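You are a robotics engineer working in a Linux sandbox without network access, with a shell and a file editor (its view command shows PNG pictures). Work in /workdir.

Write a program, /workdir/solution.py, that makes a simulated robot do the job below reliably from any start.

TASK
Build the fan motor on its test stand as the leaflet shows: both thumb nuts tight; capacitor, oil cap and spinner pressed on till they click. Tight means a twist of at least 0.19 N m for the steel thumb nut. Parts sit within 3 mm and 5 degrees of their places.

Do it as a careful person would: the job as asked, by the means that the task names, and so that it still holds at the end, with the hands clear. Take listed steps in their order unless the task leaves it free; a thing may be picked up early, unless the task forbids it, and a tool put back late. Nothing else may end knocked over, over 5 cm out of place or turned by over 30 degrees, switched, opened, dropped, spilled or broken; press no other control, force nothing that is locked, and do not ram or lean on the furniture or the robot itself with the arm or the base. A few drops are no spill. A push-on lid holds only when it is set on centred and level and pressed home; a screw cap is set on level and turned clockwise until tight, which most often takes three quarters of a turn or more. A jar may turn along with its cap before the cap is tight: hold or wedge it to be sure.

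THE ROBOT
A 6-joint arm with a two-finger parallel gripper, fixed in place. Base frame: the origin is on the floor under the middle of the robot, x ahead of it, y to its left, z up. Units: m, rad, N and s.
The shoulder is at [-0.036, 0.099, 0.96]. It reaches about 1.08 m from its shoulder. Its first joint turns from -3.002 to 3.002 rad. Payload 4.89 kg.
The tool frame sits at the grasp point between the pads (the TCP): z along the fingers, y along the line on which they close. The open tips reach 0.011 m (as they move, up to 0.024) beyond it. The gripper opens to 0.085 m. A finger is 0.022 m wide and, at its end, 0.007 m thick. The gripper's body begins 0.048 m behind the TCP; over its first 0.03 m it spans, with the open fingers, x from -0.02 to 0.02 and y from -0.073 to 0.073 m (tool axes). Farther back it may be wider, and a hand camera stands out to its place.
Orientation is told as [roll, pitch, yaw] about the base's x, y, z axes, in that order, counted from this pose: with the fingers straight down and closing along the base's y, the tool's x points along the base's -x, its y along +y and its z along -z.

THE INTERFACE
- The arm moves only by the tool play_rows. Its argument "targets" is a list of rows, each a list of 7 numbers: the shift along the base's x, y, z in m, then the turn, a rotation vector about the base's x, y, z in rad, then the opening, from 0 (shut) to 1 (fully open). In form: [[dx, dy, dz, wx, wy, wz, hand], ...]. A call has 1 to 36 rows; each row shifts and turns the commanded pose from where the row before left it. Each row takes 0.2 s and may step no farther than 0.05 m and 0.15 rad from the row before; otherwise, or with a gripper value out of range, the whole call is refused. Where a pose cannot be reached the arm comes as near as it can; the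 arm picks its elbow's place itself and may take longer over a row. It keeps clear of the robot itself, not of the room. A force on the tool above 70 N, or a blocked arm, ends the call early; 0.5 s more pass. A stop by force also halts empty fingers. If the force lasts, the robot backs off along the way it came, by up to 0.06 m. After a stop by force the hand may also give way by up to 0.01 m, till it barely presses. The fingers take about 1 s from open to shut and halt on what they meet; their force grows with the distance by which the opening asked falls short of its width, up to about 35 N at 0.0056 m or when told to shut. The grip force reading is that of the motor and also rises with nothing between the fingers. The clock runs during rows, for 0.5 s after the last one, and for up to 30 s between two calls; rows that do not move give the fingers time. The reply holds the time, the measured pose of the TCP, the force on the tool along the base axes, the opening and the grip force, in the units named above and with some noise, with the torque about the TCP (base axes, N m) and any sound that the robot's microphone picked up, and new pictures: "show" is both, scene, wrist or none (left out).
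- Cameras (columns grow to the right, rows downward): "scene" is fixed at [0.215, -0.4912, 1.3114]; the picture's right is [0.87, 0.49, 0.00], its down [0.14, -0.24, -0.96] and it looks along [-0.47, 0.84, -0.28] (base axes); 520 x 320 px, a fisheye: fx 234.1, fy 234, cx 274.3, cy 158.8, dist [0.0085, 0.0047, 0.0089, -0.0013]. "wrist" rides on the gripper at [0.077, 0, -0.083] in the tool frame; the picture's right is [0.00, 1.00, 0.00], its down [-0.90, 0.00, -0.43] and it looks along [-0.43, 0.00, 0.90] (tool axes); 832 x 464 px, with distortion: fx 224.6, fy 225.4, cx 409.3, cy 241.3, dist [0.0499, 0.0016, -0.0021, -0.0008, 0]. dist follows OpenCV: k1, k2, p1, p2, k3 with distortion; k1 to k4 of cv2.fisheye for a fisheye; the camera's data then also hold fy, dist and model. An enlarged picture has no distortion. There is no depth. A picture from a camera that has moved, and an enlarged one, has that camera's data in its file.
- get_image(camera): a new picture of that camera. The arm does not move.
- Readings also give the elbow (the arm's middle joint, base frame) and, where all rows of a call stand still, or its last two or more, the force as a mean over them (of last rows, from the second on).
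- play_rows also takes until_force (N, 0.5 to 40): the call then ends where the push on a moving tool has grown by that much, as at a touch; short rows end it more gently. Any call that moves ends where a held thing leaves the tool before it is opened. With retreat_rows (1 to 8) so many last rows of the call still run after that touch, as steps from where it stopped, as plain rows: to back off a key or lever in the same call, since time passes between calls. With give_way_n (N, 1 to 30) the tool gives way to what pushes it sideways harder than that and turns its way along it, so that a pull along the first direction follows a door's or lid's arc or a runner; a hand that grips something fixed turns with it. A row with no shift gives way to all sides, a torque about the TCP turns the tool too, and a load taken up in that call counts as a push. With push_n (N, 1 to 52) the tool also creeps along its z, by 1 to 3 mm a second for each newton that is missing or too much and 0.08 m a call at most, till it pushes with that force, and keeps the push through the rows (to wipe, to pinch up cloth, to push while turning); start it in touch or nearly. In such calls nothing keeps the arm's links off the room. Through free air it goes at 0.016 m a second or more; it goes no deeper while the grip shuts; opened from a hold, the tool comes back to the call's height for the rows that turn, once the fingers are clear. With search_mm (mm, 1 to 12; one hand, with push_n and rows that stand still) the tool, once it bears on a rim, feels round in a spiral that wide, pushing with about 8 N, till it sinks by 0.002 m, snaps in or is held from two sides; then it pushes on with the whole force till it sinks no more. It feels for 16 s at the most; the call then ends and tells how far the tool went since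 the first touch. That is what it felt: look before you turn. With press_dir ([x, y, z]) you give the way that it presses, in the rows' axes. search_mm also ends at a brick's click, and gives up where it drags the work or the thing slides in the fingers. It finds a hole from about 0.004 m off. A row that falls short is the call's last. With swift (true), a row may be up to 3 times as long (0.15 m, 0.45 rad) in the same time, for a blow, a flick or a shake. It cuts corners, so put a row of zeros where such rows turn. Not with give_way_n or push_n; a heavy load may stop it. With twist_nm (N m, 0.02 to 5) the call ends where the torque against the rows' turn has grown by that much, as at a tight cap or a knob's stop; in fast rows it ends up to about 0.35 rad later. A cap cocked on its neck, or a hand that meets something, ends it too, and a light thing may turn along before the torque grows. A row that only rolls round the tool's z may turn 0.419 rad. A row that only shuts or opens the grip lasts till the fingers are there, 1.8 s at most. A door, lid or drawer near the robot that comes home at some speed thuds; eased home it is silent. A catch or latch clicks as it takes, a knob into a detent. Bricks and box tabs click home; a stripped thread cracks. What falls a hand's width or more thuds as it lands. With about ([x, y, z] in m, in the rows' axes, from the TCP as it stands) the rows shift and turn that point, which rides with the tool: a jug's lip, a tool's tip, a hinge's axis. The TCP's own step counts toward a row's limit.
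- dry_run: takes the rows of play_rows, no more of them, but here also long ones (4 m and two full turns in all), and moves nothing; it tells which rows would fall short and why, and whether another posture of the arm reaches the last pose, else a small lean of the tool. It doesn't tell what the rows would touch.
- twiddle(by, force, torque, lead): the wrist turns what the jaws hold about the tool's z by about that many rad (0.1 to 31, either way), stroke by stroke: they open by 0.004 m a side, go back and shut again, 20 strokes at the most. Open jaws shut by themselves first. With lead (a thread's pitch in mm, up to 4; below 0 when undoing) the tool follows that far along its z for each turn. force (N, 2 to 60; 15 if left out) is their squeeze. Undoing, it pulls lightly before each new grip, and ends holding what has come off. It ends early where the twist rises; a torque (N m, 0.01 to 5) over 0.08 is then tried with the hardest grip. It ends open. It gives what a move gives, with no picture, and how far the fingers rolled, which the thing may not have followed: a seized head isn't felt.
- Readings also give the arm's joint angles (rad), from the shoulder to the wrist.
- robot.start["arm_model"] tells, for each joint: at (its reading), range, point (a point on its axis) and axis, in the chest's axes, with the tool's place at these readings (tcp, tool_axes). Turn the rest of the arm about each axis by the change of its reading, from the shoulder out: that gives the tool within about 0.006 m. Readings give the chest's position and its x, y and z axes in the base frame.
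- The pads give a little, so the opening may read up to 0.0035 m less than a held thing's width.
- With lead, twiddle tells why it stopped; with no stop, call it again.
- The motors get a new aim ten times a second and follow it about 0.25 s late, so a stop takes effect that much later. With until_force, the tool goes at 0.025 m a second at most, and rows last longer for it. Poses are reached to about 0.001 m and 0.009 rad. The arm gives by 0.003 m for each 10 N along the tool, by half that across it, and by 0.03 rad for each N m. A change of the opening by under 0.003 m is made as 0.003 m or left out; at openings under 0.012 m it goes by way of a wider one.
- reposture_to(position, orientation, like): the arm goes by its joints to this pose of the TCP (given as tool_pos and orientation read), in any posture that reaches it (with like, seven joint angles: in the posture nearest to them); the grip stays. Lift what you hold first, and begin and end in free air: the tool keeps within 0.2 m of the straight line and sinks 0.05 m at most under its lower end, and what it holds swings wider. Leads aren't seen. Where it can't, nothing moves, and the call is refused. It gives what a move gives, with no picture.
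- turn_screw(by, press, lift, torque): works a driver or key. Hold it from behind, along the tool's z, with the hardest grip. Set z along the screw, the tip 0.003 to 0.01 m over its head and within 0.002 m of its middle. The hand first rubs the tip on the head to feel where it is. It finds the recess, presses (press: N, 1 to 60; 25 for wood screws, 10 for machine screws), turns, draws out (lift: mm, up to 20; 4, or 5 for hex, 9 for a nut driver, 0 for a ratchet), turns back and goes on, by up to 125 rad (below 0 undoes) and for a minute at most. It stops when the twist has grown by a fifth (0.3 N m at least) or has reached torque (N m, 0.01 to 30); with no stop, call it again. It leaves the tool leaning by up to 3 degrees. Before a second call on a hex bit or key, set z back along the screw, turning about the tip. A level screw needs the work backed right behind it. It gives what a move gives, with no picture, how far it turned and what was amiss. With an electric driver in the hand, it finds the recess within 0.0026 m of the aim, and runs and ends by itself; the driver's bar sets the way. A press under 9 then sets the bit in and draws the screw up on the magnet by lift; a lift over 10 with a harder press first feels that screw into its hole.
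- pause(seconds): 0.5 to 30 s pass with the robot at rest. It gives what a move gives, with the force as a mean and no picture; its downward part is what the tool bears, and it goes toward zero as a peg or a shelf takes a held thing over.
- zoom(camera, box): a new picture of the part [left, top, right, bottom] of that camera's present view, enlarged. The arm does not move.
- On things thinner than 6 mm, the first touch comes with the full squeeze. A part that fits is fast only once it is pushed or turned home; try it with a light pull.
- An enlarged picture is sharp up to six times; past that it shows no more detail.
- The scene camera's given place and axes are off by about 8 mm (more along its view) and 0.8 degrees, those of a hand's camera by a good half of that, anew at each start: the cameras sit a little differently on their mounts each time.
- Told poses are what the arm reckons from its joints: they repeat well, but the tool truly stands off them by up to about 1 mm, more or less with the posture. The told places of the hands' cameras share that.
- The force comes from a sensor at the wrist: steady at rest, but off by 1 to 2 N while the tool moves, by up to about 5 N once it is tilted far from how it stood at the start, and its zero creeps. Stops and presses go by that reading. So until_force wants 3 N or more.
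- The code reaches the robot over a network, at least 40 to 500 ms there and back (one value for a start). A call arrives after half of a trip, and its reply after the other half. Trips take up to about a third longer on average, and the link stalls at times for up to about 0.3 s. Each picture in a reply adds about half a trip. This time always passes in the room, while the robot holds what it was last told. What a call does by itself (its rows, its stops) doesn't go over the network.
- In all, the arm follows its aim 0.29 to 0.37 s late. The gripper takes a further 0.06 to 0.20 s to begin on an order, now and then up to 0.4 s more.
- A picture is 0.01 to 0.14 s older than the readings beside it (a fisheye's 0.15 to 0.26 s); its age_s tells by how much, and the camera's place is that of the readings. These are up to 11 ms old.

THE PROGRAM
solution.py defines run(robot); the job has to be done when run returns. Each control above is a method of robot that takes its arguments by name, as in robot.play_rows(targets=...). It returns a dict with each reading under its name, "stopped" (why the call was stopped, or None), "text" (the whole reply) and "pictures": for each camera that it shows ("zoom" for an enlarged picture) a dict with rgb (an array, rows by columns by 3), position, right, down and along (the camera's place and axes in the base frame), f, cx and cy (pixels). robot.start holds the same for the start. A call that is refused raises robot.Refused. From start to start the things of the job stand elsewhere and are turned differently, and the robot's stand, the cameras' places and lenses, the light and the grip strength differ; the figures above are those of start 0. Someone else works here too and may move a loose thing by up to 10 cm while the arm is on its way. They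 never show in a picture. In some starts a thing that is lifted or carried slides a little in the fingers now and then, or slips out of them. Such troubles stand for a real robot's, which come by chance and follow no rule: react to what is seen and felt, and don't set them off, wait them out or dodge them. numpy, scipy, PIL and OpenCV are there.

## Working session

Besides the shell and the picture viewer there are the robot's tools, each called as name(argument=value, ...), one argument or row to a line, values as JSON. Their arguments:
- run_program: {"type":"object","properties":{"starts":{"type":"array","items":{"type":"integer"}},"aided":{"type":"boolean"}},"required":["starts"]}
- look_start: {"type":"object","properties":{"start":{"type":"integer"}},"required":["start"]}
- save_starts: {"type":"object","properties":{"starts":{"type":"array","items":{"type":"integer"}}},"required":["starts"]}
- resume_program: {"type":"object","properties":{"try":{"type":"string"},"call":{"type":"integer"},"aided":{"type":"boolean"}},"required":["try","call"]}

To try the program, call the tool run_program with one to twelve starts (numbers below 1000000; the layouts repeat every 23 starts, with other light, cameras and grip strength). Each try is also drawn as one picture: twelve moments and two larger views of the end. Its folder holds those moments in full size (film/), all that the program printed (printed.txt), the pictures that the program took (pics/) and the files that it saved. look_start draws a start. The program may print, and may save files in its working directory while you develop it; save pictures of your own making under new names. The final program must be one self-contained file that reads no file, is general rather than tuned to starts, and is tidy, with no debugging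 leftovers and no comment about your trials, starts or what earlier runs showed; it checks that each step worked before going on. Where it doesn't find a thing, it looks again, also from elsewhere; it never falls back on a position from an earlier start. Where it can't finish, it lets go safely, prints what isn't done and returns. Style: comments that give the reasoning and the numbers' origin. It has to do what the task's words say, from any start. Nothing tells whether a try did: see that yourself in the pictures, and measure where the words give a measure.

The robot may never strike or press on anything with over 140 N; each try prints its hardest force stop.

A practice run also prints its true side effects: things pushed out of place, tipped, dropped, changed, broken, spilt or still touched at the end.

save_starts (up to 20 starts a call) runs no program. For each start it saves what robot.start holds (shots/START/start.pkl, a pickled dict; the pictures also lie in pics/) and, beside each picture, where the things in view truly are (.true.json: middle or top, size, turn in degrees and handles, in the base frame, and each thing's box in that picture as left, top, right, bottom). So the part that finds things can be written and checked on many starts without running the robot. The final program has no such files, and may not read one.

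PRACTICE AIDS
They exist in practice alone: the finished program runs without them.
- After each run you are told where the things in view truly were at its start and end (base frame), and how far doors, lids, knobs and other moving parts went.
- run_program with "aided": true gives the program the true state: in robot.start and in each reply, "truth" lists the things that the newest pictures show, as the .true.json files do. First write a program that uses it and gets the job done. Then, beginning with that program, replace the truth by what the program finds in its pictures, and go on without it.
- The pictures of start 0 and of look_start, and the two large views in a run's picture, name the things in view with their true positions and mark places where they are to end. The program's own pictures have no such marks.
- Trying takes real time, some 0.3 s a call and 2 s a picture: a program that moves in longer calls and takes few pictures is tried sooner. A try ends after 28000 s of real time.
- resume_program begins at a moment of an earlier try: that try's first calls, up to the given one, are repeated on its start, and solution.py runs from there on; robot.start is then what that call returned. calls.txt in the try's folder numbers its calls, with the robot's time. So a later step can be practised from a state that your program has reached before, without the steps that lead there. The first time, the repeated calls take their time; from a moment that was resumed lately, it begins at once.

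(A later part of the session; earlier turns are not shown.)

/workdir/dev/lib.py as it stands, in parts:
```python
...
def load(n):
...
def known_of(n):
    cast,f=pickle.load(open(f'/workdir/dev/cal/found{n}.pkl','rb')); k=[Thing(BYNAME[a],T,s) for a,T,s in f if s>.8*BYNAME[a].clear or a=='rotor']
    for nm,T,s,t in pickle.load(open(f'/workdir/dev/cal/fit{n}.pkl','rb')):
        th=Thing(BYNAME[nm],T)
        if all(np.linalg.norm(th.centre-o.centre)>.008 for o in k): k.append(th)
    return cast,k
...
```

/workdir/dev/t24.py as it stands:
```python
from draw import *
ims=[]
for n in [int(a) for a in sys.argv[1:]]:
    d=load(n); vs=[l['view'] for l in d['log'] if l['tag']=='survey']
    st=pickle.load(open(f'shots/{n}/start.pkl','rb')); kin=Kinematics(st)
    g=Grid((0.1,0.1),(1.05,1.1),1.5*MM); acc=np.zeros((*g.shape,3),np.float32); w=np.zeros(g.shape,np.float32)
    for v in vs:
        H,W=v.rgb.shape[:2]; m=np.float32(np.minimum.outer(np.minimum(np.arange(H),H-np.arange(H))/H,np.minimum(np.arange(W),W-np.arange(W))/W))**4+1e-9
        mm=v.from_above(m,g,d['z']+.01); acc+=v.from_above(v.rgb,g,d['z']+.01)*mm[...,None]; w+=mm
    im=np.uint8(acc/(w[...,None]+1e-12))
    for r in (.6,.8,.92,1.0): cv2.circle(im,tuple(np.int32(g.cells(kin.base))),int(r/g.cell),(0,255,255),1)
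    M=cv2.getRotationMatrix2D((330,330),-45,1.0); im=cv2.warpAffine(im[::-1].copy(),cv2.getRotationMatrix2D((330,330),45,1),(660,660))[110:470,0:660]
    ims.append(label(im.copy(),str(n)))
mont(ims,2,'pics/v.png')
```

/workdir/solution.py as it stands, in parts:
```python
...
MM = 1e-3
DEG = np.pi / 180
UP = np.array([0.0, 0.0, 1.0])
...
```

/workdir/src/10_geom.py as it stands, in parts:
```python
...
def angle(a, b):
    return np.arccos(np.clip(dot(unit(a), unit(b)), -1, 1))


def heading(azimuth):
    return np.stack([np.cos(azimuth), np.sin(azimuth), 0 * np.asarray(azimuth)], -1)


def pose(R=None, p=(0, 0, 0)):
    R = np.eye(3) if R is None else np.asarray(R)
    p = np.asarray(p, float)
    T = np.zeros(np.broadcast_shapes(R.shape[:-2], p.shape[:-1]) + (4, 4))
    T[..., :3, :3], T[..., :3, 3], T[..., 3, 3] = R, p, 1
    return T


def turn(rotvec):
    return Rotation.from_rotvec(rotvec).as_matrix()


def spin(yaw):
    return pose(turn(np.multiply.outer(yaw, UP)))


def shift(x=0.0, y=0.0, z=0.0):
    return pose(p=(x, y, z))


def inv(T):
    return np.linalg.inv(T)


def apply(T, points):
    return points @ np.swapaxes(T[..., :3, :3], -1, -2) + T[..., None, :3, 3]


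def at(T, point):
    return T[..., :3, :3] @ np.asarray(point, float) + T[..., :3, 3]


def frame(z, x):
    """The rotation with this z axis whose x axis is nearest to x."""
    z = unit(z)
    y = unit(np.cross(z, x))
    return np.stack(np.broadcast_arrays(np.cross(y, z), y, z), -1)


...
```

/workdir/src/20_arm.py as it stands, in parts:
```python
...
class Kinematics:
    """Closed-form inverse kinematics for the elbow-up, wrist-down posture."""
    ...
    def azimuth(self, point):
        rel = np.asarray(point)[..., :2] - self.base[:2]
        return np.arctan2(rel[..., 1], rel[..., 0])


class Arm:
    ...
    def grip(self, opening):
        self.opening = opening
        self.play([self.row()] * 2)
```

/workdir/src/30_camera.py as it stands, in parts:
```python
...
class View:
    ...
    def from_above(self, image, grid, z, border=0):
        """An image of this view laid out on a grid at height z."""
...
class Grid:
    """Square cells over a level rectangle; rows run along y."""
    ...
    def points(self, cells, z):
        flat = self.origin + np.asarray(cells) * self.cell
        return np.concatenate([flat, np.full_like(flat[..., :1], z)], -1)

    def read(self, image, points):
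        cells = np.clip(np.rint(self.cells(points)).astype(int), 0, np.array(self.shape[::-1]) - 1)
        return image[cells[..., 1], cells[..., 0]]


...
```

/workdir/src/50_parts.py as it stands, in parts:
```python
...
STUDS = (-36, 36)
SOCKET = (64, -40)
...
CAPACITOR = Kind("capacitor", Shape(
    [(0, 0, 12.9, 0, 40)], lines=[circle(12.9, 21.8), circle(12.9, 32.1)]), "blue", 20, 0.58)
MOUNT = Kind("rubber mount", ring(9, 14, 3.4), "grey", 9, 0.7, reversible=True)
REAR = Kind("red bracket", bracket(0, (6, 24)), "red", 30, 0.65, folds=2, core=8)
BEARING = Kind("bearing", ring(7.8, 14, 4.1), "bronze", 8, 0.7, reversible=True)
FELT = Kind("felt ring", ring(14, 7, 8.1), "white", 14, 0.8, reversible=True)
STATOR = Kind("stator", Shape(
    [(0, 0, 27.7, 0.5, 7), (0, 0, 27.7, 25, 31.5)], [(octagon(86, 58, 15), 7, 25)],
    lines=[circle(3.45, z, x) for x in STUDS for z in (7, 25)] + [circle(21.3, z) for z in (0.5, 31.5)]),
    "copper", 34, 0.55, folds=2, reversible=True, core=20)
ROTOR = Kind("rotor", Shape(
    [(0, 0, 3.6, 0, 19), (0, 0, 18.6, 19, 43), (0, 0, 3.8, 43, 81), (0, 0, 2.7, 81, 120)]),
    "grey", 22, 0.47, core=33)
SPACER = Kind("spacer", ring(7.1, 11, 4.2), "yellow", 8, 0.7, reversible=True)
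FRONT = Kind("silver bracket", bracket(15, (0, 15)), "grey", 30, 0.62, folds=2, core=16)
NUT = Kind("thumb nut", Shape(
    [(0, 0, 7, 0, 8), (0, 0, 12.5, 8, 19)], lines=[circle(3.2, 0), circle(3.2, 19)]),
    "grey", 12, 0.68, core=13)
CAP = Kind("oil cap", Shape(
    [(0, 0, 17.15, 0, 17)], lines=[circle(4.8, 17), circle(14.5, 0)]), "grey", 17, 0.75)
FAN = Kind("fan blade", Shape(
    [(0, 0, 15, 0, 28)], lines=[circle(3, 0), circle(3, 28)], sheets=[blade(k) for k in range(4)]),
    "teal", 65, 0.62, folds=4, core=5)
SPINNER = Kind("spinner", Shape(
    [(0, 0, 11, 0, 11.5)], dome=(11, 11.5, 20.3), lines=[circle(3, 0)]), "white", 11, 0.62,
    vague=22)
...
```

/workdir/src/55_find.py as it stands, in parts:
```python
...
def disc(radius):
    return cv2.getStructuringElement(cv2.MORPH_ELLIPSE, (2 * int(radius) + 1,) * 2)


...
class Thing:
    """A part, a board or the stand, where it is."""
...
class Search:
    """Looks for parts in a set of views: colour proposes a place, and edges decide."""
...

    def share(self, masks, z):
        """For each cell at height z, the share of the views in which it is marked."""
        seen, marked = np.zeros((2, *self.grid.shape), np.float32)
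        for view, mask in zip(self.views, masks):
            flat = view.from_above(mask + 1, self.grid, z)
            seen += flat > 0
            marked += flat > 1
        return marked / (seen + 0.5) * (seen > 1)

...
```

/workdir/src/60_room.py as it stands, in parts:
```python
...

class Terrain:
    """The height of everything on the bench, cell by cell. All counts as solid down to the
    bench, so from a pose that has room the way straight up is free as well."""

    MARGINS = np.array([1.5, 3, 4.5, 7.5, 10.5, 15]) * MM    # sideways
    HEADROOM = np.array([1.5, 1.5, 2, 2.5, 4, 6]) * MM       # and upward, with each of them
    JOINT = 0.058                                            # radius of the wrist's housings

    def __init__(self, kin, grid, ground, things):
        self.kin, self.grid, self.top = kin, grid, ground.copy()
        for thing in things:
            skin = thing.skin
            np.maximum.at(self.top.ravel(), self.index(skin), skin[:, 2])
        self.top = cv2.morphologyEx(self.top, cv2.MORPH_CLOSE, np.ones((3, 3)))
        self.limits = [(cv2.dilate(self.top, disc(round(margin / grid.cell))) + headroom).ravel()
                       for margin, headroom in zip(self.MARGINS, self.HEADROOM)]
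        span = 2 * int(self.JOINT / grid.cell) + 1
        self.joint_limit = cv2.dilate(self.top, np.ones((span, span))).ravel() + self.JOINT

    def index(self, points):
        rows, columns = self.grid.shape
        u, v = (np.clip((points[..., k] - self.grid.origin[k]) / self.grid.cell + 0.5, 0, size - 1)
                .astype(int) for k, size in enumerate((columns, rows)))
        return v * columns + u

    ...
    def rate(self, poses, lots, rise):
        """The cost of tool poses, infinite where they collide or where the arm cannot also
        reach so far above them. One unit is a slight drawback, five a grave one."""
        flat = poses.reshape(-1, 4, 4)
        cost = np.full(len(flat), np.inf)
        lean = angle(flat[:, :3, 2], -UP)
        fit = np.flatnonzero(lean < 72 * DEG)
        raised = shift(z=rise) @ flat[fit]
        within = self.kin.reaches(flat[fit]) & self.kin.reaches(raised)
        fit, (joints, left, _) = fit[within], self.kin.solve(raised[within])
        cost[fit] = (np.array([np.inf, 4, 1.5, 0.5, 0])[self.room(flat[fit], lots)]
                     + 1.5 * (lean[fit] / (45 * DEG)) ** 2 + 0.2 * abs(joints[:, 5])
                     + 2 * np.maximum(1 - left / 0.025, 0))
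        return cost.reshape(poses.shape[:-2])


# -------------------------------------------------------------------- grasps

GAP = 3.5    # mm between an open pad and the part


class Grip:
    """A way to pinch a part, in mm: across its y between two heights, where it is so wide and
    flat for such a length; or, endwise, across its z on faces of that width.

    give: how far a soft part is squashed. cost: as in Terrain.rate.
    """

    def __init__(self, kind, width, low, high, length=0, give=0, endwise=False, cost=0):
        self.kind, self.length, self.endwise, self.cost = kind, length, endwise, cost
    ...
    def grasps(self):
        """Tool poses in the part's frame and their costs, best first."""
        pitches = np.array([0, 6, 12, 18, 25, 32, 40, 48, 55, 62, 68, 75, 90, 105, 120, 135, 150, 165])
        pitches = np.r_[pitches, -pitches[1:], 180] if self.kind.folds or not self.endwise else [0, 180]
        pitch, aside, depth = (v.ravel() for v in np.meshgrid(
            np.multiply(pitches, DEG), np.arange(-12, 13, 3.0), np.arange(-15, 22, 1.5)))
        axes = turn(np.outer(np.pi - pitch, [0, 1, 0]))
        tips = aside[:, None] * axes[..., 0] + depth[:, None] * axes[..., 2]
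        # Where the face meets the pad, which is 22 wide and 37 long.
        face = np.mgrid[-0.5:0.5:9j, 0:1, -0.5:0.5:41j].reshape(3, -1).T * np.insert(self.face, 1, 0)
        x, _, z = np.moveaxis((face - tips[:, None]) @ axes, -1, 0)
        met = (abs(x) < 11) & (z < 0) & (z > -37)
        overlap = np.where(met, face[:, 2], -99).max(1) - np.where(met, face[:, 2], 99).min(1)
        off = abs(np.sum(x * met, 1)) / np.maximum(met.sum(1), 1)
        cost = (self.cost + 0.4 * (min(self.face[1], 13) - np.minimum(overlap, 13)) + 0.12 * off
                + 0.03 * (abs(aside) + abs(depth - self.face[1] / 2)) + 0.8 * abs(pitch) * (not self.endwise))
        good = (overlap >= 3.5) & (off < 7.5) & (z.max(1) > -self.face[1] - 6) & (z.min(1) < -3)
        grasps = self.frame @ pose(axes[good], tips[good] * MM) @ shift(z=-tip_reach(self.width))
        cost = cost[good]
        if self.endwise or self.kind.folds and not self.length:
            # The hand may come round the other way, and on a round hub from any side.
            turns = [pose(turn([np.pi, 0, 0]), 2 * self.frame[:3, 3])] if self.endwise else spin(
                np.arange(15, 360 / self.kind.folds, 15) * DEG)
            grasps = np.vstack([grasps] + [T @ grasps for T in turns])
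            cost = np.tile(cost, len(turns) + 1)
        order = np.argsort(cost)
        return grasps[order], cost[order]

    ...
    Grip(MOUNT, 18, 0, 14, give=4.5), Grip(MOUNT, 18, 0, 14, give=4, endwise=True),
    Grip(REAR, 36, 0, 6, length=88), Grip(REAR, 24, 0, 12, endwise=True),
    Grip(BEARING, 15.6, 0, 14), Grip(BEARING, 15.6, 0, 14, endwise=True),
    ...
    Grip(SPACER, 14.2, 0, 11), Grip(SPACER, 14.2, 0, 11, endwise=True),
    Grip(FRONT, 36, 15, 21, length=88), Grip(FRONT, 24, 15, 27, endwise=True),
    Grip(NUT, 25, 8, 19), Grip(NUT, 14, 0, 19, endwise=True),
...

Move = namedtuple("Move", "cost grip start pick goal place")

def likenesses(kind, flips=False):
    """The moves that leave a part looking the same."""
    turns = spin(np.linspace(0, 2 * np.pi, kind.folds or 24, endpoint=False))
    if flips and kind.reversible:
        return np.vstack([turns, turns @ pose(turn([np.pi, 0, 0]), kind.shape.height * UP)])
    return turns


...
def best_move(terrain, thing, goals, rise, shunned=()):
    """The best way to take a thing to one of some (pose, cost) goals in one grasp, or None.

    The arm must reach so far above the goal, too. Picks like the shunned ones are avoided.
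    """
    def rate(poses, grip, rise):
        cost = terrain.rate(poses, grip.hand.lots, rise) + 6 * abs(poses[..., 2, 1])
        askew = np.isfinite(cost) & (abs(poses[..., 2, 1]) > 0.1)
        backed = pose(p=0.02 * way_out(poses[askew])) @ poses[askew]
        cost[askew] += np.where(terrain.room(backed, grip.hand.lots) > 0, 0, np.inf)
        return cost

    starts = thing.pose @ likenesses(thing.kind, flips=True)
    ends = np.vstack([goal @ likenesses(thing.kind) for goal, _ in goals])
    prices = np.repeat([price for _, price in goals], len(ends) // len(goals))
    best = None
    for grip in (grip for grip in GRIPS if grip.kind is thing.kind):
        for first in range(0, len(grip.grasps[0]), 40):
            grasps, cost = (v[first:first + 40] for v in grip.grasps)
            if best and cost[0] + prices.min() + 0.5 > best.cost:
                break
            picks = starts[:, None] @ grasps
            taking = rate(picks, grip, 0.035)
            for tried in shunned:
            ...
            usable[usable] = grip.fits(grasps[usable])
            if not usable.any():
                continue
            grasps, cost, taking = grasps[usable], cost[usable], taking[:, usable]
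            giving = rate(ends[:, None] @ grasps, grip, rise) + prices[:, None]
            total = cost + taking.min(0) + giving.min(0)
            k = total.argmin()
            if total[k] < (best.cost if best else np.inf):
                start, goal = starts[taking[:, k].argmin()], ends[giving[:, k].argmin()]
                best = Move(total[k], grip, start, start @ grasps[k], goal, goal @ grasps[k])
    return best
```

View /workdir/pics/v.png

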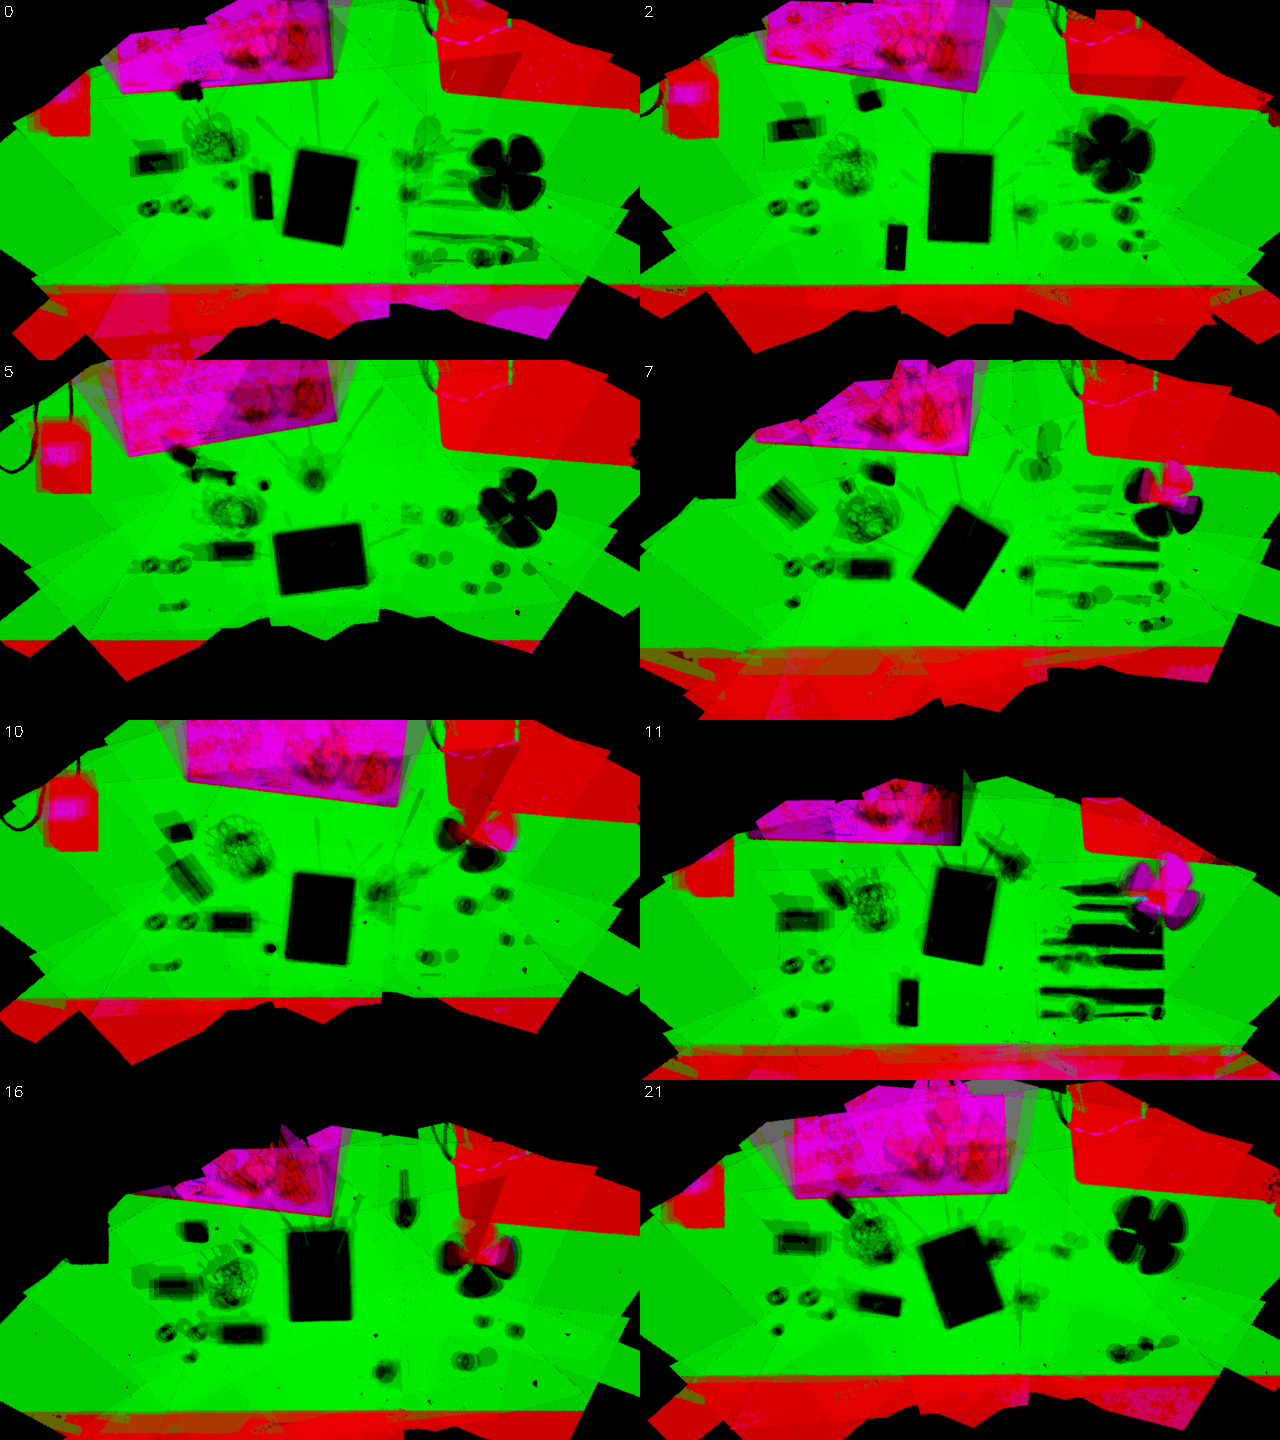

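```bash
cd /workdir && export OMP_NUM_THREADS=1 OPENBLAS_NUM_THREADS=1 && python - <<'EOF'
s=open('src/55_find.py').read()
s=s.replace('''    def share(self, masks, z):
        """For each cell at height z, the share of the views in which it is marked."""
        seen, marked = np.zeros((2, *self.grid.shape), np.float32)
        for view, mask in zip(self.views, masks):
            flat = view.from_above(mask + 1, self.grid, z)
''','''    def share(self, masks, z, grid=None):
        """For each cell at height z, the share of the views in which it is marked."""
        grid = grid or self.grid
        seen, marked = np.zeros((2, *grid.shape), np.float32)
        for view, mask in zip(self.views, masks):
            flat = view.from_above(mask + 1, grid, z)
''')
open('src/55_find.py','w').write(s)
s=open('src/60_room.py').read()
a=s.index('class Terrain:'); 
s=s[:a]+'''class Ground:
    """The bench without the kit: its height with what stands on it, and where it is bare."""

    def __init__(self, kin, search, middle):
        self.level, views = search.bench, search.views
        self.grid = grid = Grid(middle - 0.62, middle + 0.62, 1.5 * MM)

        def agreed(mask_of, least_width):
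            masks = [np.uint8(mask_of(view, search.paint[view])) for view in views]
            cells = np.uint8(search.share(masks, self.level, grid) > 0.5)
            cells = cv2.morphologyEx(cells, cv2.MORPH_CLOSE, disc(4))
            return cv2.morphologyEx(cells, cv2.MORPH_OPEN, disc(least_width / 2 / grid.cell))

        # The leaflet and the old fan's housing are brighter in all colours than wood is in red.
        bright = 0.85 * np.median([np.median(view.rgb[..., 0]) for view in views])
        tall = agreed(lambda v, paint: search.backdrop[v] & ~paint["teal"] & (v.rgb.min(2) > bright), 0.012)
        boxes = agreed(lambda v, paint: search.backdrop[v] & paint["red"], 0.03)
        self.bare = agreed(lambda v, paint: paint["wood"], 0.02)
        # Seen from the robot, tall things hide all behind their foot. Behind it they are taken
        # to rise like the leaflet, which leans back by 20 degrees and is 0.26 m high.
        polar = dict(center=tuple(grid.cells(kin.base)), maxRadius=1000)
        tall, bare = (cv2.warpPolar(mask, (1000, 3600), flags=cv2.WARP_FILL_OUTLIERS, **polar)
                      for mask in (tall, self.bare))
        behind = np.cumsum(np.maximum.accumulate(tall & (np.cumsum(bare, 1) > 60), 1), 1) * grid.cell
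        rise = cv2.warpPolar(np.float32(np.minimum(behind / np.tan(20 * DEG), 0.28)), grid.shape[::-1],
                             flags=cv2.WARP_INVERSE_MAP | cv2.WARP_FILL_OUTLIERS, **polar)
        self.top = np.float32(self.level + np.maximum(rise, 0.06 * boxes))


'''+s[a:]
s=s.replace('''    def __init__(self, kin, grid, ground, things):
        self.kin, self.grid, self.top = kin, grid, ground.copy()
''','''    def __init__(self, kin, ground, things):
        self.kin, self.ground, self.grid, self.top = kin, ground, ground.grid, ground.top.copy()
''').replace("round(margin / grid.cell)","round(margin / self.grid.cell)").replace("self.JOINT / grid.cell","self.JOINT / self.grid.cell")
s=s.replace('''        return cost.reshape(poses.shape[:-2])

''','''        return cost.reshape(poses.shape[:-2])

    def free_spots(self, radius, count=4):
        """Bare places in easy reach where a part may be put down, with their costs."""
        flat = self.ground.bare & (self.top < self.ground.level + 3 * MM)
        free = cv2.distanceTransform(flat, cv2.DIST_L2, 5)[::6, ::6].ravel() * self.grid.cell
        spots = self.grid.points(np.argwhere(np.ones_like(flat[::6, ::6]))[:, ::-1] * 6, self.ground.level)
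        reach = np.linalg.norm((spots - self.kin.base)[:, :2], axis=1)
        cost = np.where(free > radius + 0.02, 25 * np.maximum(0.11 - free, 0) + 8 * abs(reach - 0.72), np.inf)
        chosen = []
        while len(chosen) < count and cost.min() < 4:
            chosen.append((spots[cost.argmin()], cost.min()))
            cost[np.linalg.norm(spots - chosen[-1][0], axis=1) < 0.08] = np.inf
        return chosen

''')
s+='''def stopovers(terrain, kind):
    """Poses in which a part may be put down to be taken anew, with their costs: standing, or
    failing that lying with its top toward the robot, where a leaning hand can come from."""
    goals, skin = [], kind.shape.skin
    for spot, cost in terrain.free_spots(kind.shape.radius):
        if kind is not ROTOR:
            goals += [(shift(*spot) @ spin(yaw), cost)
                      for yaw in np.arange(0, 360 / kind.folds if kind.folds else 1, 30) * DEG]
        for aside in () if kind.folds else (-50, 0, 50):
            lying = pose(frame(-heading(terrain.kin.azimuth(spot) + aside * DEG), UP), spot) @ shift(
                skin[:, 0].max(), 0, -kind.shape.middle[2])
            goals.append((lying, cost + 6 + abs(aside) / 50))
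    return goals


'''
open('src/60_room.py','w').write(s)
EOF
cat > src/70_steps.py <<'EOF'
# ---------------------------------------------------------------- the leaflet

class Step:
    """A part and its place on the stand, in mm.

    z: the height of its foot when it is home. entry: the same when it first meets stud, shaft
    or seat. slides: it may be let go this far above home, where the palm would meet the stud's
    or the shaft's end, and slides the rest. turns: the last stretch, which it is screwed down.
    """

    def __init__(self, kind, z, entry, x=0, y=0, on_shaft=False, slides=0, clicks=False, turns=0):
        self.kind, self.on_shaft, self.clicks = kind, on_shaft, clicks
        self.place = shift(x * MM, y * MM, z * MM)
        self.rise, self.slides, self.turns = (entry - z) * MM, slides * MM, turns * MM

    def goals(self, stand):
        """Where the part may be let go, with the costs."""
        above = np.arange(0, self.slides + 1e-6, 4 * MM)
        return [(stand @ self.place @ shift(z=self.turns + z), 1.0 * (z > 0) + 60 * z) for z in above]


STEPS = (
    Step(CAPACITOR, 13, 24, *SOCKET, clicks=True),
    *(Step(MOUNT, 13.5, 104, x, slides=16) for x in STUDS),
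    Step(REAR, 27.5, 104),
    Step(BEARING, 33.2, 39.5),
    Step(FELT, 39.5, 47.2),
    Step(STATOR, 45, 97),
    Step(ROTOR, 29.5, 57.5),
    Step(SPACER, 72.5, 150, on_shaft=True, slides=12),
    Step(FRONT, 69.5, 135, on_shaft=True),
    *(Step(NUT, 91, 104, x, turns=5.3) for x in STUDS),
    Step(BEARING, 91, 150, on_shaft=True),
    Step(FELT, 97, 150, on_shaft=True),
    Step(CAP, 90.3, 150, on_shaft=True, clicks=True),
    Step(FAN, 111.2, 150, on_shaft=True),
    Step(SPINNER, 141, 150, on_shaft=True, clicks=True))


EOF
cat > dev/t27.py <<'EOF'
from draw import *
def desc(m,kin):
    if m is None: return 'None'
    G=inv(m.start)@m.pick
    return 'c%.1f w%.0f phi%.0f pick %.0f place %.0f'%(m.cost,m.grip.width/MM,angle(G[:3,2],-UP)/DEG,angle(m.pick[:3,2],-UP)/DEG,angle(m.place[:3,2],-UP)/DEG)
def world(n):
    f=f'dev/cal/ground{n}.pkl'; cast,k=known_of(n)
    st=pickle.load(open(f'shots/{n}/start.pkl','rb')); kin=Kinematics(st)
    if os.path.exists(f):
        g=Ground.__new__(Ground); g.__dict__=pickle.load(open(f,'rb')); g.grid=Grid(k[0].pose[:3,3]-.62,k[0].pose[:3,3]+.62,1.5*MM)
    else:
        d=load(n); g=Ground(kin,Search(d['survey'],d['z'],cast,k),k[0].pose[:3,3]); pickle.dump({a:b for a,b in g.__dict__.items() if a!='grid'},open(f,'wb'))
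    return kin,g,k
if __name__=='__main__':
  for n in [int(a) for a in sys.argv[1:]]:
    kin,g,k=world(n); S=k[0].pose; done=[]; t0=time.time(); out=[]
    for step in STEPS:
        c=[t for t in k if t.kind is step.kind and t not in done]
        if not c: out.append('%s missing'%step.kind.name); k.append(Thing(step.kind,S@step.place)); done.append(k[-1]); continue
        th=c[0]
        for a in range(4):
            t1=time.time(); ter=Terrain(kin,g,[t for t in k if t is not th])
            m=best_move(ter,th,step.goals(S),step.rise-step.turns+.008); s=None
            if m is None or m.cost>9: s=best_move(ter,th,stopovers(ter,th.kind),.03)
            info='%s r%.2f tilt%.0f: %s'%(th.kind.name,np.linalg.norm((th.centre-kin.base)[:2]),angle(th.pose[:3,2],UP)/DEG,desc(m,kin))
            if s and (m is None or s.cost+3<m.cost):
                out.append(info+' | STAGE %s %s t%.0f'%('up' if s.goal[2,2]>.9 else 'lying',desc(s,kin),time.time()-t1)); th.pose=s.goal
            else:
                if m is None or m.cost>6 or a: out.append(info+(' FAIL' if m is None else '')+' t%.0f'%(time.time()-t1))
                break
        th.pose=S@step.place; done.append(th)
    print(n,'t%.0f'%(time.time()-t0)); print('\n'.join('    '+o for o in out),flush=True)
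EOF
(python dev/t27.py 0 1 2 3 4 5 > /tmp/a.txt 2>&1 & python dev/t27.py 6 7 8 9 10 11 > /tmp/b.txt 2>&1; wait); cat /tmp/a.txt /tmp/b.txt
```

```text
0 t31
    capacitor r1.03 tilt91: None | STAGE lying c10.2 w40 phi90 pick 28 place 0 t2
    capacitor r0.80 tilt90: c5.0 w26 phi48 pick 42 place 48 t2
    rubber mount r0.79 tilt0: c8.1 w18 phi0 pick 0 place 0 t5
    rubber mount r0.82 tilt0: c7.7 w18 phi40 pick 40 place 40 t4
    red bracket r0.79 tilt19: None FAIL t3
    spacer r0.88 tilt0: c7.1 w14 phi0 pick 0 place 0 t2
1 t39
    rubber mount r0.74 tilt0: c8.0 w18 phi25 pick 25 place 25 t5
    rubber mount r0.90 tilt0: c8.0 w18 phi6 pick 6 place 6 t4
    red bracket r0.74 tilt20: None FAIL t2
    rotor r0.86 tilt92: None | STAGE lying c9.2 w8 phi90 pick 3 place 0 t6
    rotor r0.86 tilt90: c4.2 w5 phi48 pick 42 place 48 t6
    spacer r0.77 tilt0: c7.2 w14 phi0 pick 0 place 0 t2
2 t34
    capacitor r0.96 tilt90: None | STAGE lying c7.8 w40 phi90 pick 13 place 0 t5
    capacitor r0.87 tilt90: c4.9 w26 phi48 pick 42 place 48 t2
    rubber mount r0.83 tilt0: c7.4 w18 phi0 pick 0 place 0 t5
    rubber mount r0.74 tilt0: c7.4 w18 phi0 pick 0 place 0 t5
    red bracket r0.67 tilt0: None FAIL t2
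    rotor r0.89 tilt89: c10.6 w8 phi68 pick 24 place 68 t5
    spacer r0.92 tilt0: c7.2 w14 phi6 pick 6 place 6 t2
    bearing r0.68 tilt0: c7.4 w16 phi0 pick 0 place 0 t2
    spinner r1.15 tilt94: None FAIL t1
3 t26
    rubber mount r0.80 tilt0: c11.5 w18 phi25 pick 25 place 25 | STAGE up c7.0 w18 phi0 pick 0 place 0 t4
    rubber mount r0.72 tilt0: c7.2 w18 phi40 pick 40 place 40 t5
    rubber mount r0.72 tilt89: c12.7 w18 phi48 pick 43 place 48 t1
    red bracket r0.76 tilt11: None FAIL t2
    spacer r0.77 tilt0: c7.2 w14 phi0 pick 0 place 0 t2
    bearing r0.88 tilt0: c9.7 w16 phi12 pick 12 place 12 | STAGE up c5.5 w16 phi12 pick 12 place 12 t2
    bearing r0.72 tilt0: c5.7 w16 phi0 pick 0 place 0 t2
4 t21
    capacitor r0.98 tilt90: c6.7 w26 phi62 pick 28 place 62 t1
    rubber mount r0.74 tilt0: c7.9 w18 phi0 pick 0 place 0 t5
    rubber mount r0.86 tilt0: c7.4 w18 phi0 pick 0 place 0 t5
    spacer r0.80 tilt0: c7.1 w14 phi0 pick 0 place 0 t2
5 t25
    capacitor r0.91 tilt89: c8.4 w26 phi68 pick 22 place 68 t1
    rubber mount r0.64 tilt0: c8.7 w18 phi25 pick 25 place 25 t5
    rubber mount r0.81 tilt90: None | STAGE lying c9.2 w18 phi90 pick 2 place 0 t1
    rubber mount r0.80 tilt90: c8.7 w18 phi55 pick 35 place 55 t1
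    red bracket r0.70 tilt18: None FAIL t2
    spacer r0.76 tilt0: c6.7 w14 phi0 pick 0 place 0 t2
    silver bracket r0.85 tilt54: None FAIL t3
6 t47
    capacitor r0.90 tilt92: c6.3 w26 phi68 pick 24 place 68 t2
    rubber mount r0.65 tilt0: c8.0 w18 phi0 pick 0 place 0 t4
    rubber mount r0.68 tilt0: c8.9 w18 phi0 pick 0 place 0 t5
    red bracket r0.70 tilt11: None | STAGE up c4.6 w36 phi6 pick 9 place 6 t3
    red bracket r0.80 tilt0: c2.7 w36 phi0 pick 0 place 0 t1
    rotor r0.74 tilt90: None | STAGE lying c9.2 w37 phi90 pick 3 place 0 t5
    rotor r0.83 tilt90: c4.1 w5 phi48 pick 42 place 48 t7
    spacer r0.67 tilt86: c16.9 w14 phi55 pick 31 place 55 | STAGE lying c10.4 w14 phi90 pick 4 place 0 t2
    spacer r0.80 tilt90: c13.0 w14 phi68 pick 22 place 68 | STAGE lying c7.6 w11 phi90 pick 0 place 0 t2
    spacer r0.80 tilt90: c13.0 w14 phi68 pick 22 place 68 | STAGE lying c7.6 w11 phi90 pick 0 place 0 t2
    spacer r0.80 tilt90: c13.0 w14 phi68 pick 22 place 68 | STAGE lying c7.6 w11 phi90 pick 0 place 0 t2
    bearing r0.73 tilt0: c8.0 w16 phi0 pick 0 place 0 t1
7 t25
    capacitor r0.99 tilt89: None | STAGE lying c9.0 w40 phi90 pick 34 place 0 t4
    capacitor r0.79 tilt90: c5.0 w26 phi48 pick 42 place 48 t1
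    rubber mount r0.85 tilt0: c7.3 w18 phi25 pick 25 place 25 t5
    rubber mount r0.99 tilt0: c8.1 w18 phi25 pick 25 place 25 t2
    spacer r0.80 tilt0: c6.7 w14 phi0 pick 0 place 0 t2
    thumb nut r0.73 tilt90: c6.6 w25 phi62 pick 29 place 62 t1
8 t32
    capacitor r0.97 tilt90: c9.3 w26 phi62 pick 30 place 62 t4
    rubber mount r0.74 tilt0: c8.1 w18 phi32 pick 32 place 32 t5
    rubber mount r0.74 tilt0: c8.5 w18 phi6 pick 6 place 6 t4
    spacer r0.90 tilt0: c7.2 w14 phi0 pick 0 place 0 t2
    bearing r0.95 tilt92: None | STAGE lying c11.3 w16 phi75 pick 19 place 15 t1
    bearing r0.84 tilt90: None | STAGE lying c8.1 w14 phi90 pick 0 place 0 t2
    bearing r0.84 tilt90: None | STAGE lying c8.1 w14 phi90 pick 0 place 0 t2
    bearing r0.84 tilt90: None | STAGE lying c8.1 w14 phi90 pick 0 place 0 t2
9 t32
    capacitor r0.92 tilt91: c7.6 w26 phi68 pick 23 place 68 t1
    rubber mount r0.78 tilt0: c7.6 w18 phi0 pick 0 place 0 t5
    rubber mount r0.77 tilt0: c7.8 w18 phi0 pick 0 place 0 t4
    red bracket r0.74 tilt11: c8.1 w36 phi40 pick 31 place 40 t1
    spacer r0.72 tilt0: c8.2 w14 phi0 pick 0 place 0 t2
    thumb nut r0.88 tilt86: None | STAGE lying c9.0 w25 phi90 pick 5 place 0 t1
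    thumb nut r0.78 tilt90: c4.3 w25 phi55 pick 35 place 55 t1
    bearing r0.67 tilt0: c7.6 w16 phi0 pick 0 place 0 t2
10 t28
    capacitor r0.92 tilt90: None | STAGE lying c8.2 w40 phi90 pick 15 place 0 t2
    capacitor r0.84 tilt90: c4.9 w26 phi48 pick 42 place 48 t2
    rubber mount r0.65 tilt0: c9.0 w18 phi0 pick 0 place 0 | STAGE up c3.9 w18 phi0 pick 0 place 0 t4
    rubber mount r0.84 tilt0: c7.4 w18 phi0 pick 0 place 0 t5
    rubber mount r0.69 tilt0: c7.4 w18 phi0 pick 0 place 0 t5
    spacer r0.85 tilt0: c6.7 w14 phi0 pick 0 place 0 t2
    bearing r0.70 tilt0: c6.2 w16 phi0 pick 0 place 0 t1
11 t37
    capacitor r0.95 tilt88: None | STAGE lying c8.2 w40 phi90 pick 26 place 0 t5
    capacitor r0.72 tilt90: c5.1 w26 phi48 pick 42 place 48 t2
    rubber mount r0.77 tilt0: c8.2 w18 phi25 pick 25 place 25 t3
    rubber mount r0.75 tilt0: c7.7 w18 phi40 pick 40 place 40 t4
    red bracket r0.72 tilt15: None FAIL t2
    rotor r0.98 tilt93: None | STAGE lying c16.9 w37 phi105 pick 14 place 21 t4
    rotor r0.90 tilt90: c4.4 w5 phi48 pick 42 place 48 t7
    spacer r0.87 tilt0: c7.8 w14 phi6 pick 6 place 6 t1
    bearing r0.72 tilt0: c6.2 w16 phi0 pick 0 place 0 t2
```

```bash
cd /workdir && export OMP_NUM_THREADS=1 OPENBLAS_NUM_THREADS=1 && python - <<'EOF'
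s=open('src/60_room.py').read()
s=s.replace("+ 1.5 * (lean[fit] / (45 * DEG)) ** 2 +","+ 1.5 * (lean[fit] / (45 * DEG)) ** 3 +")
s=s.replace("np.arange(15, 360 / self.kind.folds, 15) * DEG)","np.arange(45, 360 / self.kind.folds, 45) * DEG)")
s=s.replace("Grip(REAR, 36, 0, 6, length=88), Grip(REAR, 24, 0, 12, endwise=True),","Grip(REAR, 36, 0, 6, length=88), Grip(REAR, 24, 6, 12, cost=2), Grip(REAR, 24, 0, 12, endwise=True, cost=3),")
s=s.replace("Grip(FRONT, 36, 15, 21, length=88), Grip(FRONT, 24, 15, 27, endwise=True),","Grip(FRONT, 36, 15, 21, length=88), Grip(FRONT, 24, 21, 27, cost=2),\n    Grip(FRONT, 24, 15, 27, endwise=True, cost=3),")
s=s.replace('''    """The best way to take a thing to one of some (pose, cost) goals in one grasp, or None.
''','''    """The best way to take a thing to one of some (poses, cost) goals in one grasp, or None.
''')
s=s.replace('''    ends = np.vstack([goal @ likenesses(thing.kind) for goal, _ in goals])
    prices = np.repeat([price for _, price in goals], len(ends) // len(goals))
''','''    ends = np.vstack([poses for poses, _ in goals])
    prices = np.concatenate([[price] * len(poses) for poses, price in goals])
''')
a=s.index('def stopovers')
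s=s[:a]+'''def stopovers(terrain, thing):
    """Poses in which a part may be put down to be taken anew, with their costs."""
    kind, goals = thing.kind, []
    yaws = spin(np.arange(0, 360, 15) * DEG)
    for spot, cost in terrain.free_spots(kind.shape.radius):
        attitudes = [] if kind is ROTOR else [(yaws, 0)]
        if not kind.folds and kind.shape.height < 21 * MM:
            # A squat part topples beyond some 45 degrees, so from 25 it settles on its foot.
            attitudes += [(yaws @ pose(turn([0, side * 25 * DEG, 0])), 1.5) for side in (-1, 1)]
        for aside in (-45, 0, 45):
            # Failing that it may lie with its top toward the robot, where a leaning hand comes from.
            facing = terrain.kin.azimuth(spot) + np.pi + aside * DEG
            lying = (spin(facing - np.arctan2(*thing.pose[1::-1, 2])) @ thing.pose if kind.folds
                     else pose(frame(heading(facing), UP)))
            attitudes.append((lying @ likenesses(kind), 6 + abs(aside) / 45))
        for poses, price in attitudes:
            foot = at(poses, kind.shape.middle)
            foot[:, 2] = apply(poses[0], kind.shape.sparse)[:, 2].min()
            goals.append((pose(p=spot - foot) @ poses, cost + price))
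    return goals


def plan(terrain, thing, goals, rise, shunned=()):
    """The next move toward some goals, and whether it gets there; else it is a stopover."""
    direct = best_move(terrain, thing, goals, rise, shunned)
    if direct and direct.cost < 9:
        return direct, True
    stop = best_move(terrain, thing, stopovers(terrain, thing), 0.03, shunned)
    if stop and direct:
        onward = best_move(terrain, Thing(thing.kind, stop.goal), goals, rise)
        if not onward or stop.cost - stop.price + onward.cost > direct.cost:
            stop = None
    return (stop, False) if stop else (direct, True)


'''
s=s.replace('"cost grip start pick goal place"','"cost price grip start pick goal place"')
s=s.replace('''                start, goal = starts[taking[:, k].argmin()], ends[giving[:, k].argmin()]
                best = Move(total[k], grip, start, start @ grasps[k], goal, goal @ grasps[k])''','''                i, j = taking[:, k].argmin(), giving[:, k].argmin()
                best = Move(total[k], prices[j], grip, starts[i], picks[i, usable][k], ends[j], ends[j] @ grasps[k])''')
open('src/60_room.py','w').write(s)
s=open('src/70_steps.py').read()
s=s.replace("return [(stand @ self.place @ shift(z=self.turns + z), 1.0 * (z > 0) + 60 * z) for z in above]","return [(stand @ self.place @ shift(z=self.turns + z) @ likenesses(self.kind), (z > 0) + 60 * z)\n                for z in above]")
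open('src/70_steps.py','w').write(s)
s=open('dev/t27.py').read()
a=s.index("            m=best_move"); b=s.index("        th.pose=S@step.place")
s=s[:a]+'''            m,direct=plan(ter,th,step.goals(S),step.rise-step.turns+.008)
            info='%s r%.2f tilt%.0f: %s t%.0f'%(th.kind.name,np.linalg.norm((th.centre-kin.base)[:2]),angle(th.pose[:3,2],UP)/DEG,desc(m,kin),time.time()-t1)
            if not direct:
                tl=angle(m.goal[:3,2],UP)/DEG; out.append(info+' STAGE %.0f'%tl); th.pose=m.goal if tl>30 else shift(*m.goal[:2,3],g.level)
            else:
                if m is None or m.cost>9 or angle(m.place[:3,2],-UP)>.9 or angle(m.pick[:3,2],-UP)>.9: out.append(info+(' FAIL' if m is None else ''))
                break
'''+s[b:]
open('dev/t27.py','w').write(s)
EOF
(python dev/t27.py 0 1 2 3 4 5 12 13 14 15 16 17 > /tmp/a.txt 2>&1 & python dev/t27.py 6 7 8 9 10 11 18 19 20 21 22 > /tmp/b.txt 2>&1; wait); cat /tmp/a.txt /tmp/b.txt
```

```text
Still running in the background as job /tmp/bash_jobs.1000/553073f7b911 (pid 4040).
```

```bash
cat /tmp/a.txt /tmp/b.txt
```

```text
0 t36
    capacitor r1.03 tilt91: c10.0 w40 phi90 pick 28 place 0 t3 STAGE 90
1 t38
    rotor r0.86 tilt92: c9.2 w8 phi90 pick 3 place 0 t6 STAGE 90
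2 t49
    capacitor r0.96 tilt90: c7.7 w40 phi90 pick 13 place 0 t5 STAGE 90
    red bracket r0.67 tilt0: c5.4 w24 phi0 pick 0 place 0 t3 STAGE 0
    rotor r0.89 tilt89: c10.5 w37 phi90 pick 4 place 0 t12 STAGE 90
    spinner r1.15 tilt94: None t1 FAIL
3 t40
    capacitor r0.75 tilt90: c7.0 w26 phi62 pick 28 place 62 t2
    rubber mount r0.80 tilt0: c11.1 w18 phi25 pick 25 place 25 t11
    rubber mount r0.72 tilt89: c8.9 w18 phi55 pick 36 place 30 t8 STAGE 25
    bearing r0.88 tilt0: c9.5 w16 phi12 pick 12 place 12 t4
4 t20
    capacitor r0.98 tilt90: c7.5 w26 phi55 pick 36 place 55 t1
5 t31
    capacitor r0.91 tilt89: c9.9 w26 phi68 pick 22 place 68 t3
    rubber mount r0.81 tilt90: c9.2 w18 phi90 pick 2 place 0 t1 STAGE 90
    rubber mount r0.80 tilt90: c9.0 w18 phi55 pick 35 place 55 t1
    silver bracket r0.85 tilt54: c23.6 w12 phi90 pick 39 place 39 t5 STAGE 54
12 t42
    capacitor r0.96 tilt90: c7.5 w40 phi90 pick 17 place 0 t4 STAGE 90
    rotor r0.93 tilt92: c9.5 w37 phi105 pick 13 place 15 t6 STAGE 90
    spacer r0.79 tilt90: c10.4 w14 phi75 pick 15 place 15 t1 STAGE 90
    spacer r0.77 tilt90: c13.8 w14 phi55 pick 35 place 55 t3
13 t36
    capacitor r0.82 tilt106: c10.8 w40 phi90 pick 19 place 0 t6 STAGE 90
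    bearing r0.87 tilt89: c9.7 w16 phi90 pick 2 place 0 t1 STAGE 90
    bearing r0.79 tilt90: c6.6 w16 phi75 pick 15 place 50 t3 STAGE 25
14 t40
    capacitor r0.91 tilt90: c7.5 w40 phi90 pick 11 place 0 t4 STAGE 90
    rotor r0.86 tilt94: c9.0 w37 phi75 pick 19 place 15 t5 STAGE 90
15 t32

16 t73
    capacitor r1.03 tilt89: c9.3 w40 phi90 pick 32 place 0 t4 STAGE 90
    rubber mount r0.96 tilt90: c15.3 w18 phi55 pick 35 place 55 t3
    rotor r0.97 tilt94: c11.0 w37 phi120 pick 26 place 30 t7 STAGE 90
17 t106
    capacitor r0.84 tilt91: c8.2 w40 phi90 pick 7 place 0 t15 STAGE 90
    rubber mount r0.63 tilt90: c12.3 w18 phi48 pick 42 place 48 t29
6 t48
    capacitor r0.90 tilt92: c6.7 w26 phi55 pick 37 place 55 t3
    rotor r0.74 tilt90: c9.2 w37 phi90 pick 3 place 0 t4 STAGE 90
    spacer r0.67 tilt86: c17.2 w14 phi55 pick 31 place 55 t3
7 t24
    capacitor r0.99 tilt89: c8.8 w40 phi90 pick 34 place 0 t4 STAGE 90
    thumb nut r0.73 tilt90: c7.5 w25 phi62 pick 29 place 62 t1
8 t31
    capacitor r0.97 tilt90: c8.3 w26 phi62 pick 28 place 62 t4 STAGE 0
    bearing r0.95 tilt92: c11.0 w16 phi75 pick 19 place 15 t2 STAGE 90
    bearing r0.84 tilt90: c6.6 w16 phi75 pick 15 place 50 t3 STAGE 25
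9 t37
    capacitor r0.92 tilt91: c7.7 w26 phi62 pick 29 place 62 t5 STAGE 0
    rotor r0.79 tilt62: c6.0 w8 phi55 pick 7 place 55 t9
    thumb nut r0.88 tilt86: c9.0 w25 phi90 pick 5 place 0 t1 STAGE 90
10 t28
    capacitor r0.92 tilt90: c8.1 w40 phi90 pick 15 place 0 t2 STAGE 90
    rubber mount r0.65 tilt0: c9.0 w18 phi0 pick 0 place 0 t9
11 t36
    capacitor r0.95 tilt88: c8.0 w40 phi90 pick 26 place 0 t4 STAGE 90
    rotor r0.98 tilt93: c17.5 w37 phi105 pick 14 place 21 t4 STAGE 90
18 t33
    capacitor r0.93 tilt89: c10.3 w26 phi90 pick 11 place 0 t3 STAGE 90
    bearing r0.65 tilt0: c9.2 w16 phi12 pick 12 place 12 t7
19 t34
    capacitor r0.96 tilt88: c9.2 w40 phi90 pick 29 place 0 t3 STAGE 90
    rubber mount r0.76 tilt0: c9.1 w18 phi6 pick 6 place 6 t9
    silver bracket r1.01 tilt0: None t4 FAIL
    spinner r0.82 tilt90: c8.3 w22 phi48 pick 42 place 23 t2 STAGE 25
20 t34
    rotor r0.70 tilt89: c9.7 w37 phi90 pick 1 place 0 t4 STAGE 90
21 t39
    capacitor r0.97 tilt88: c10.4 w40 phi90 pick 37 place 0 t3 STAGE 90
    rotor r0.83 tilt95: c9.9 w37 phi90 pick 6 place 0 t4 STAGE 90
22 t32
    capacitor r0.64 tilt89: c7.6 w26 phi55 pick 34 place 55 t2
    spinner r1.08 tilt43: None t1 FAIL
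```

```bash
cd /workdir && export OMP_NUM_THREADS=1 OPENBLAS_NUM_THREADS=1 && python dev/t24.py 19 22 17 6 && python - <<'EOF'
import sys; sys.path.insert(0,'/workdir/dev')
from t27 import *
for n,K in((19,FRONT),(22,SPINNER)):
    kin,g,k=world(n)
    for t in k:
        if t.kind is K: print(n,t.centre,t.support,np.linalg.norm((t.centre-kin.base)[:2]),(np.arctan2(t.pose[1,0],t.pose[0,0])-kin.azimuth(t.centre))/DEG, t.pose[2,3]-g.level)
EOF
```

```text
19 [0.3955 0.9473 0.7767] 0.7466876757914445 1.005142117344804 55.95542920787848 -0.00027245246875040596
22 [0.1636 1.0702 0.7759] 0.5267933896177917 1.0751102082292254 -87.24226886975477 0.0076350524042732015
```

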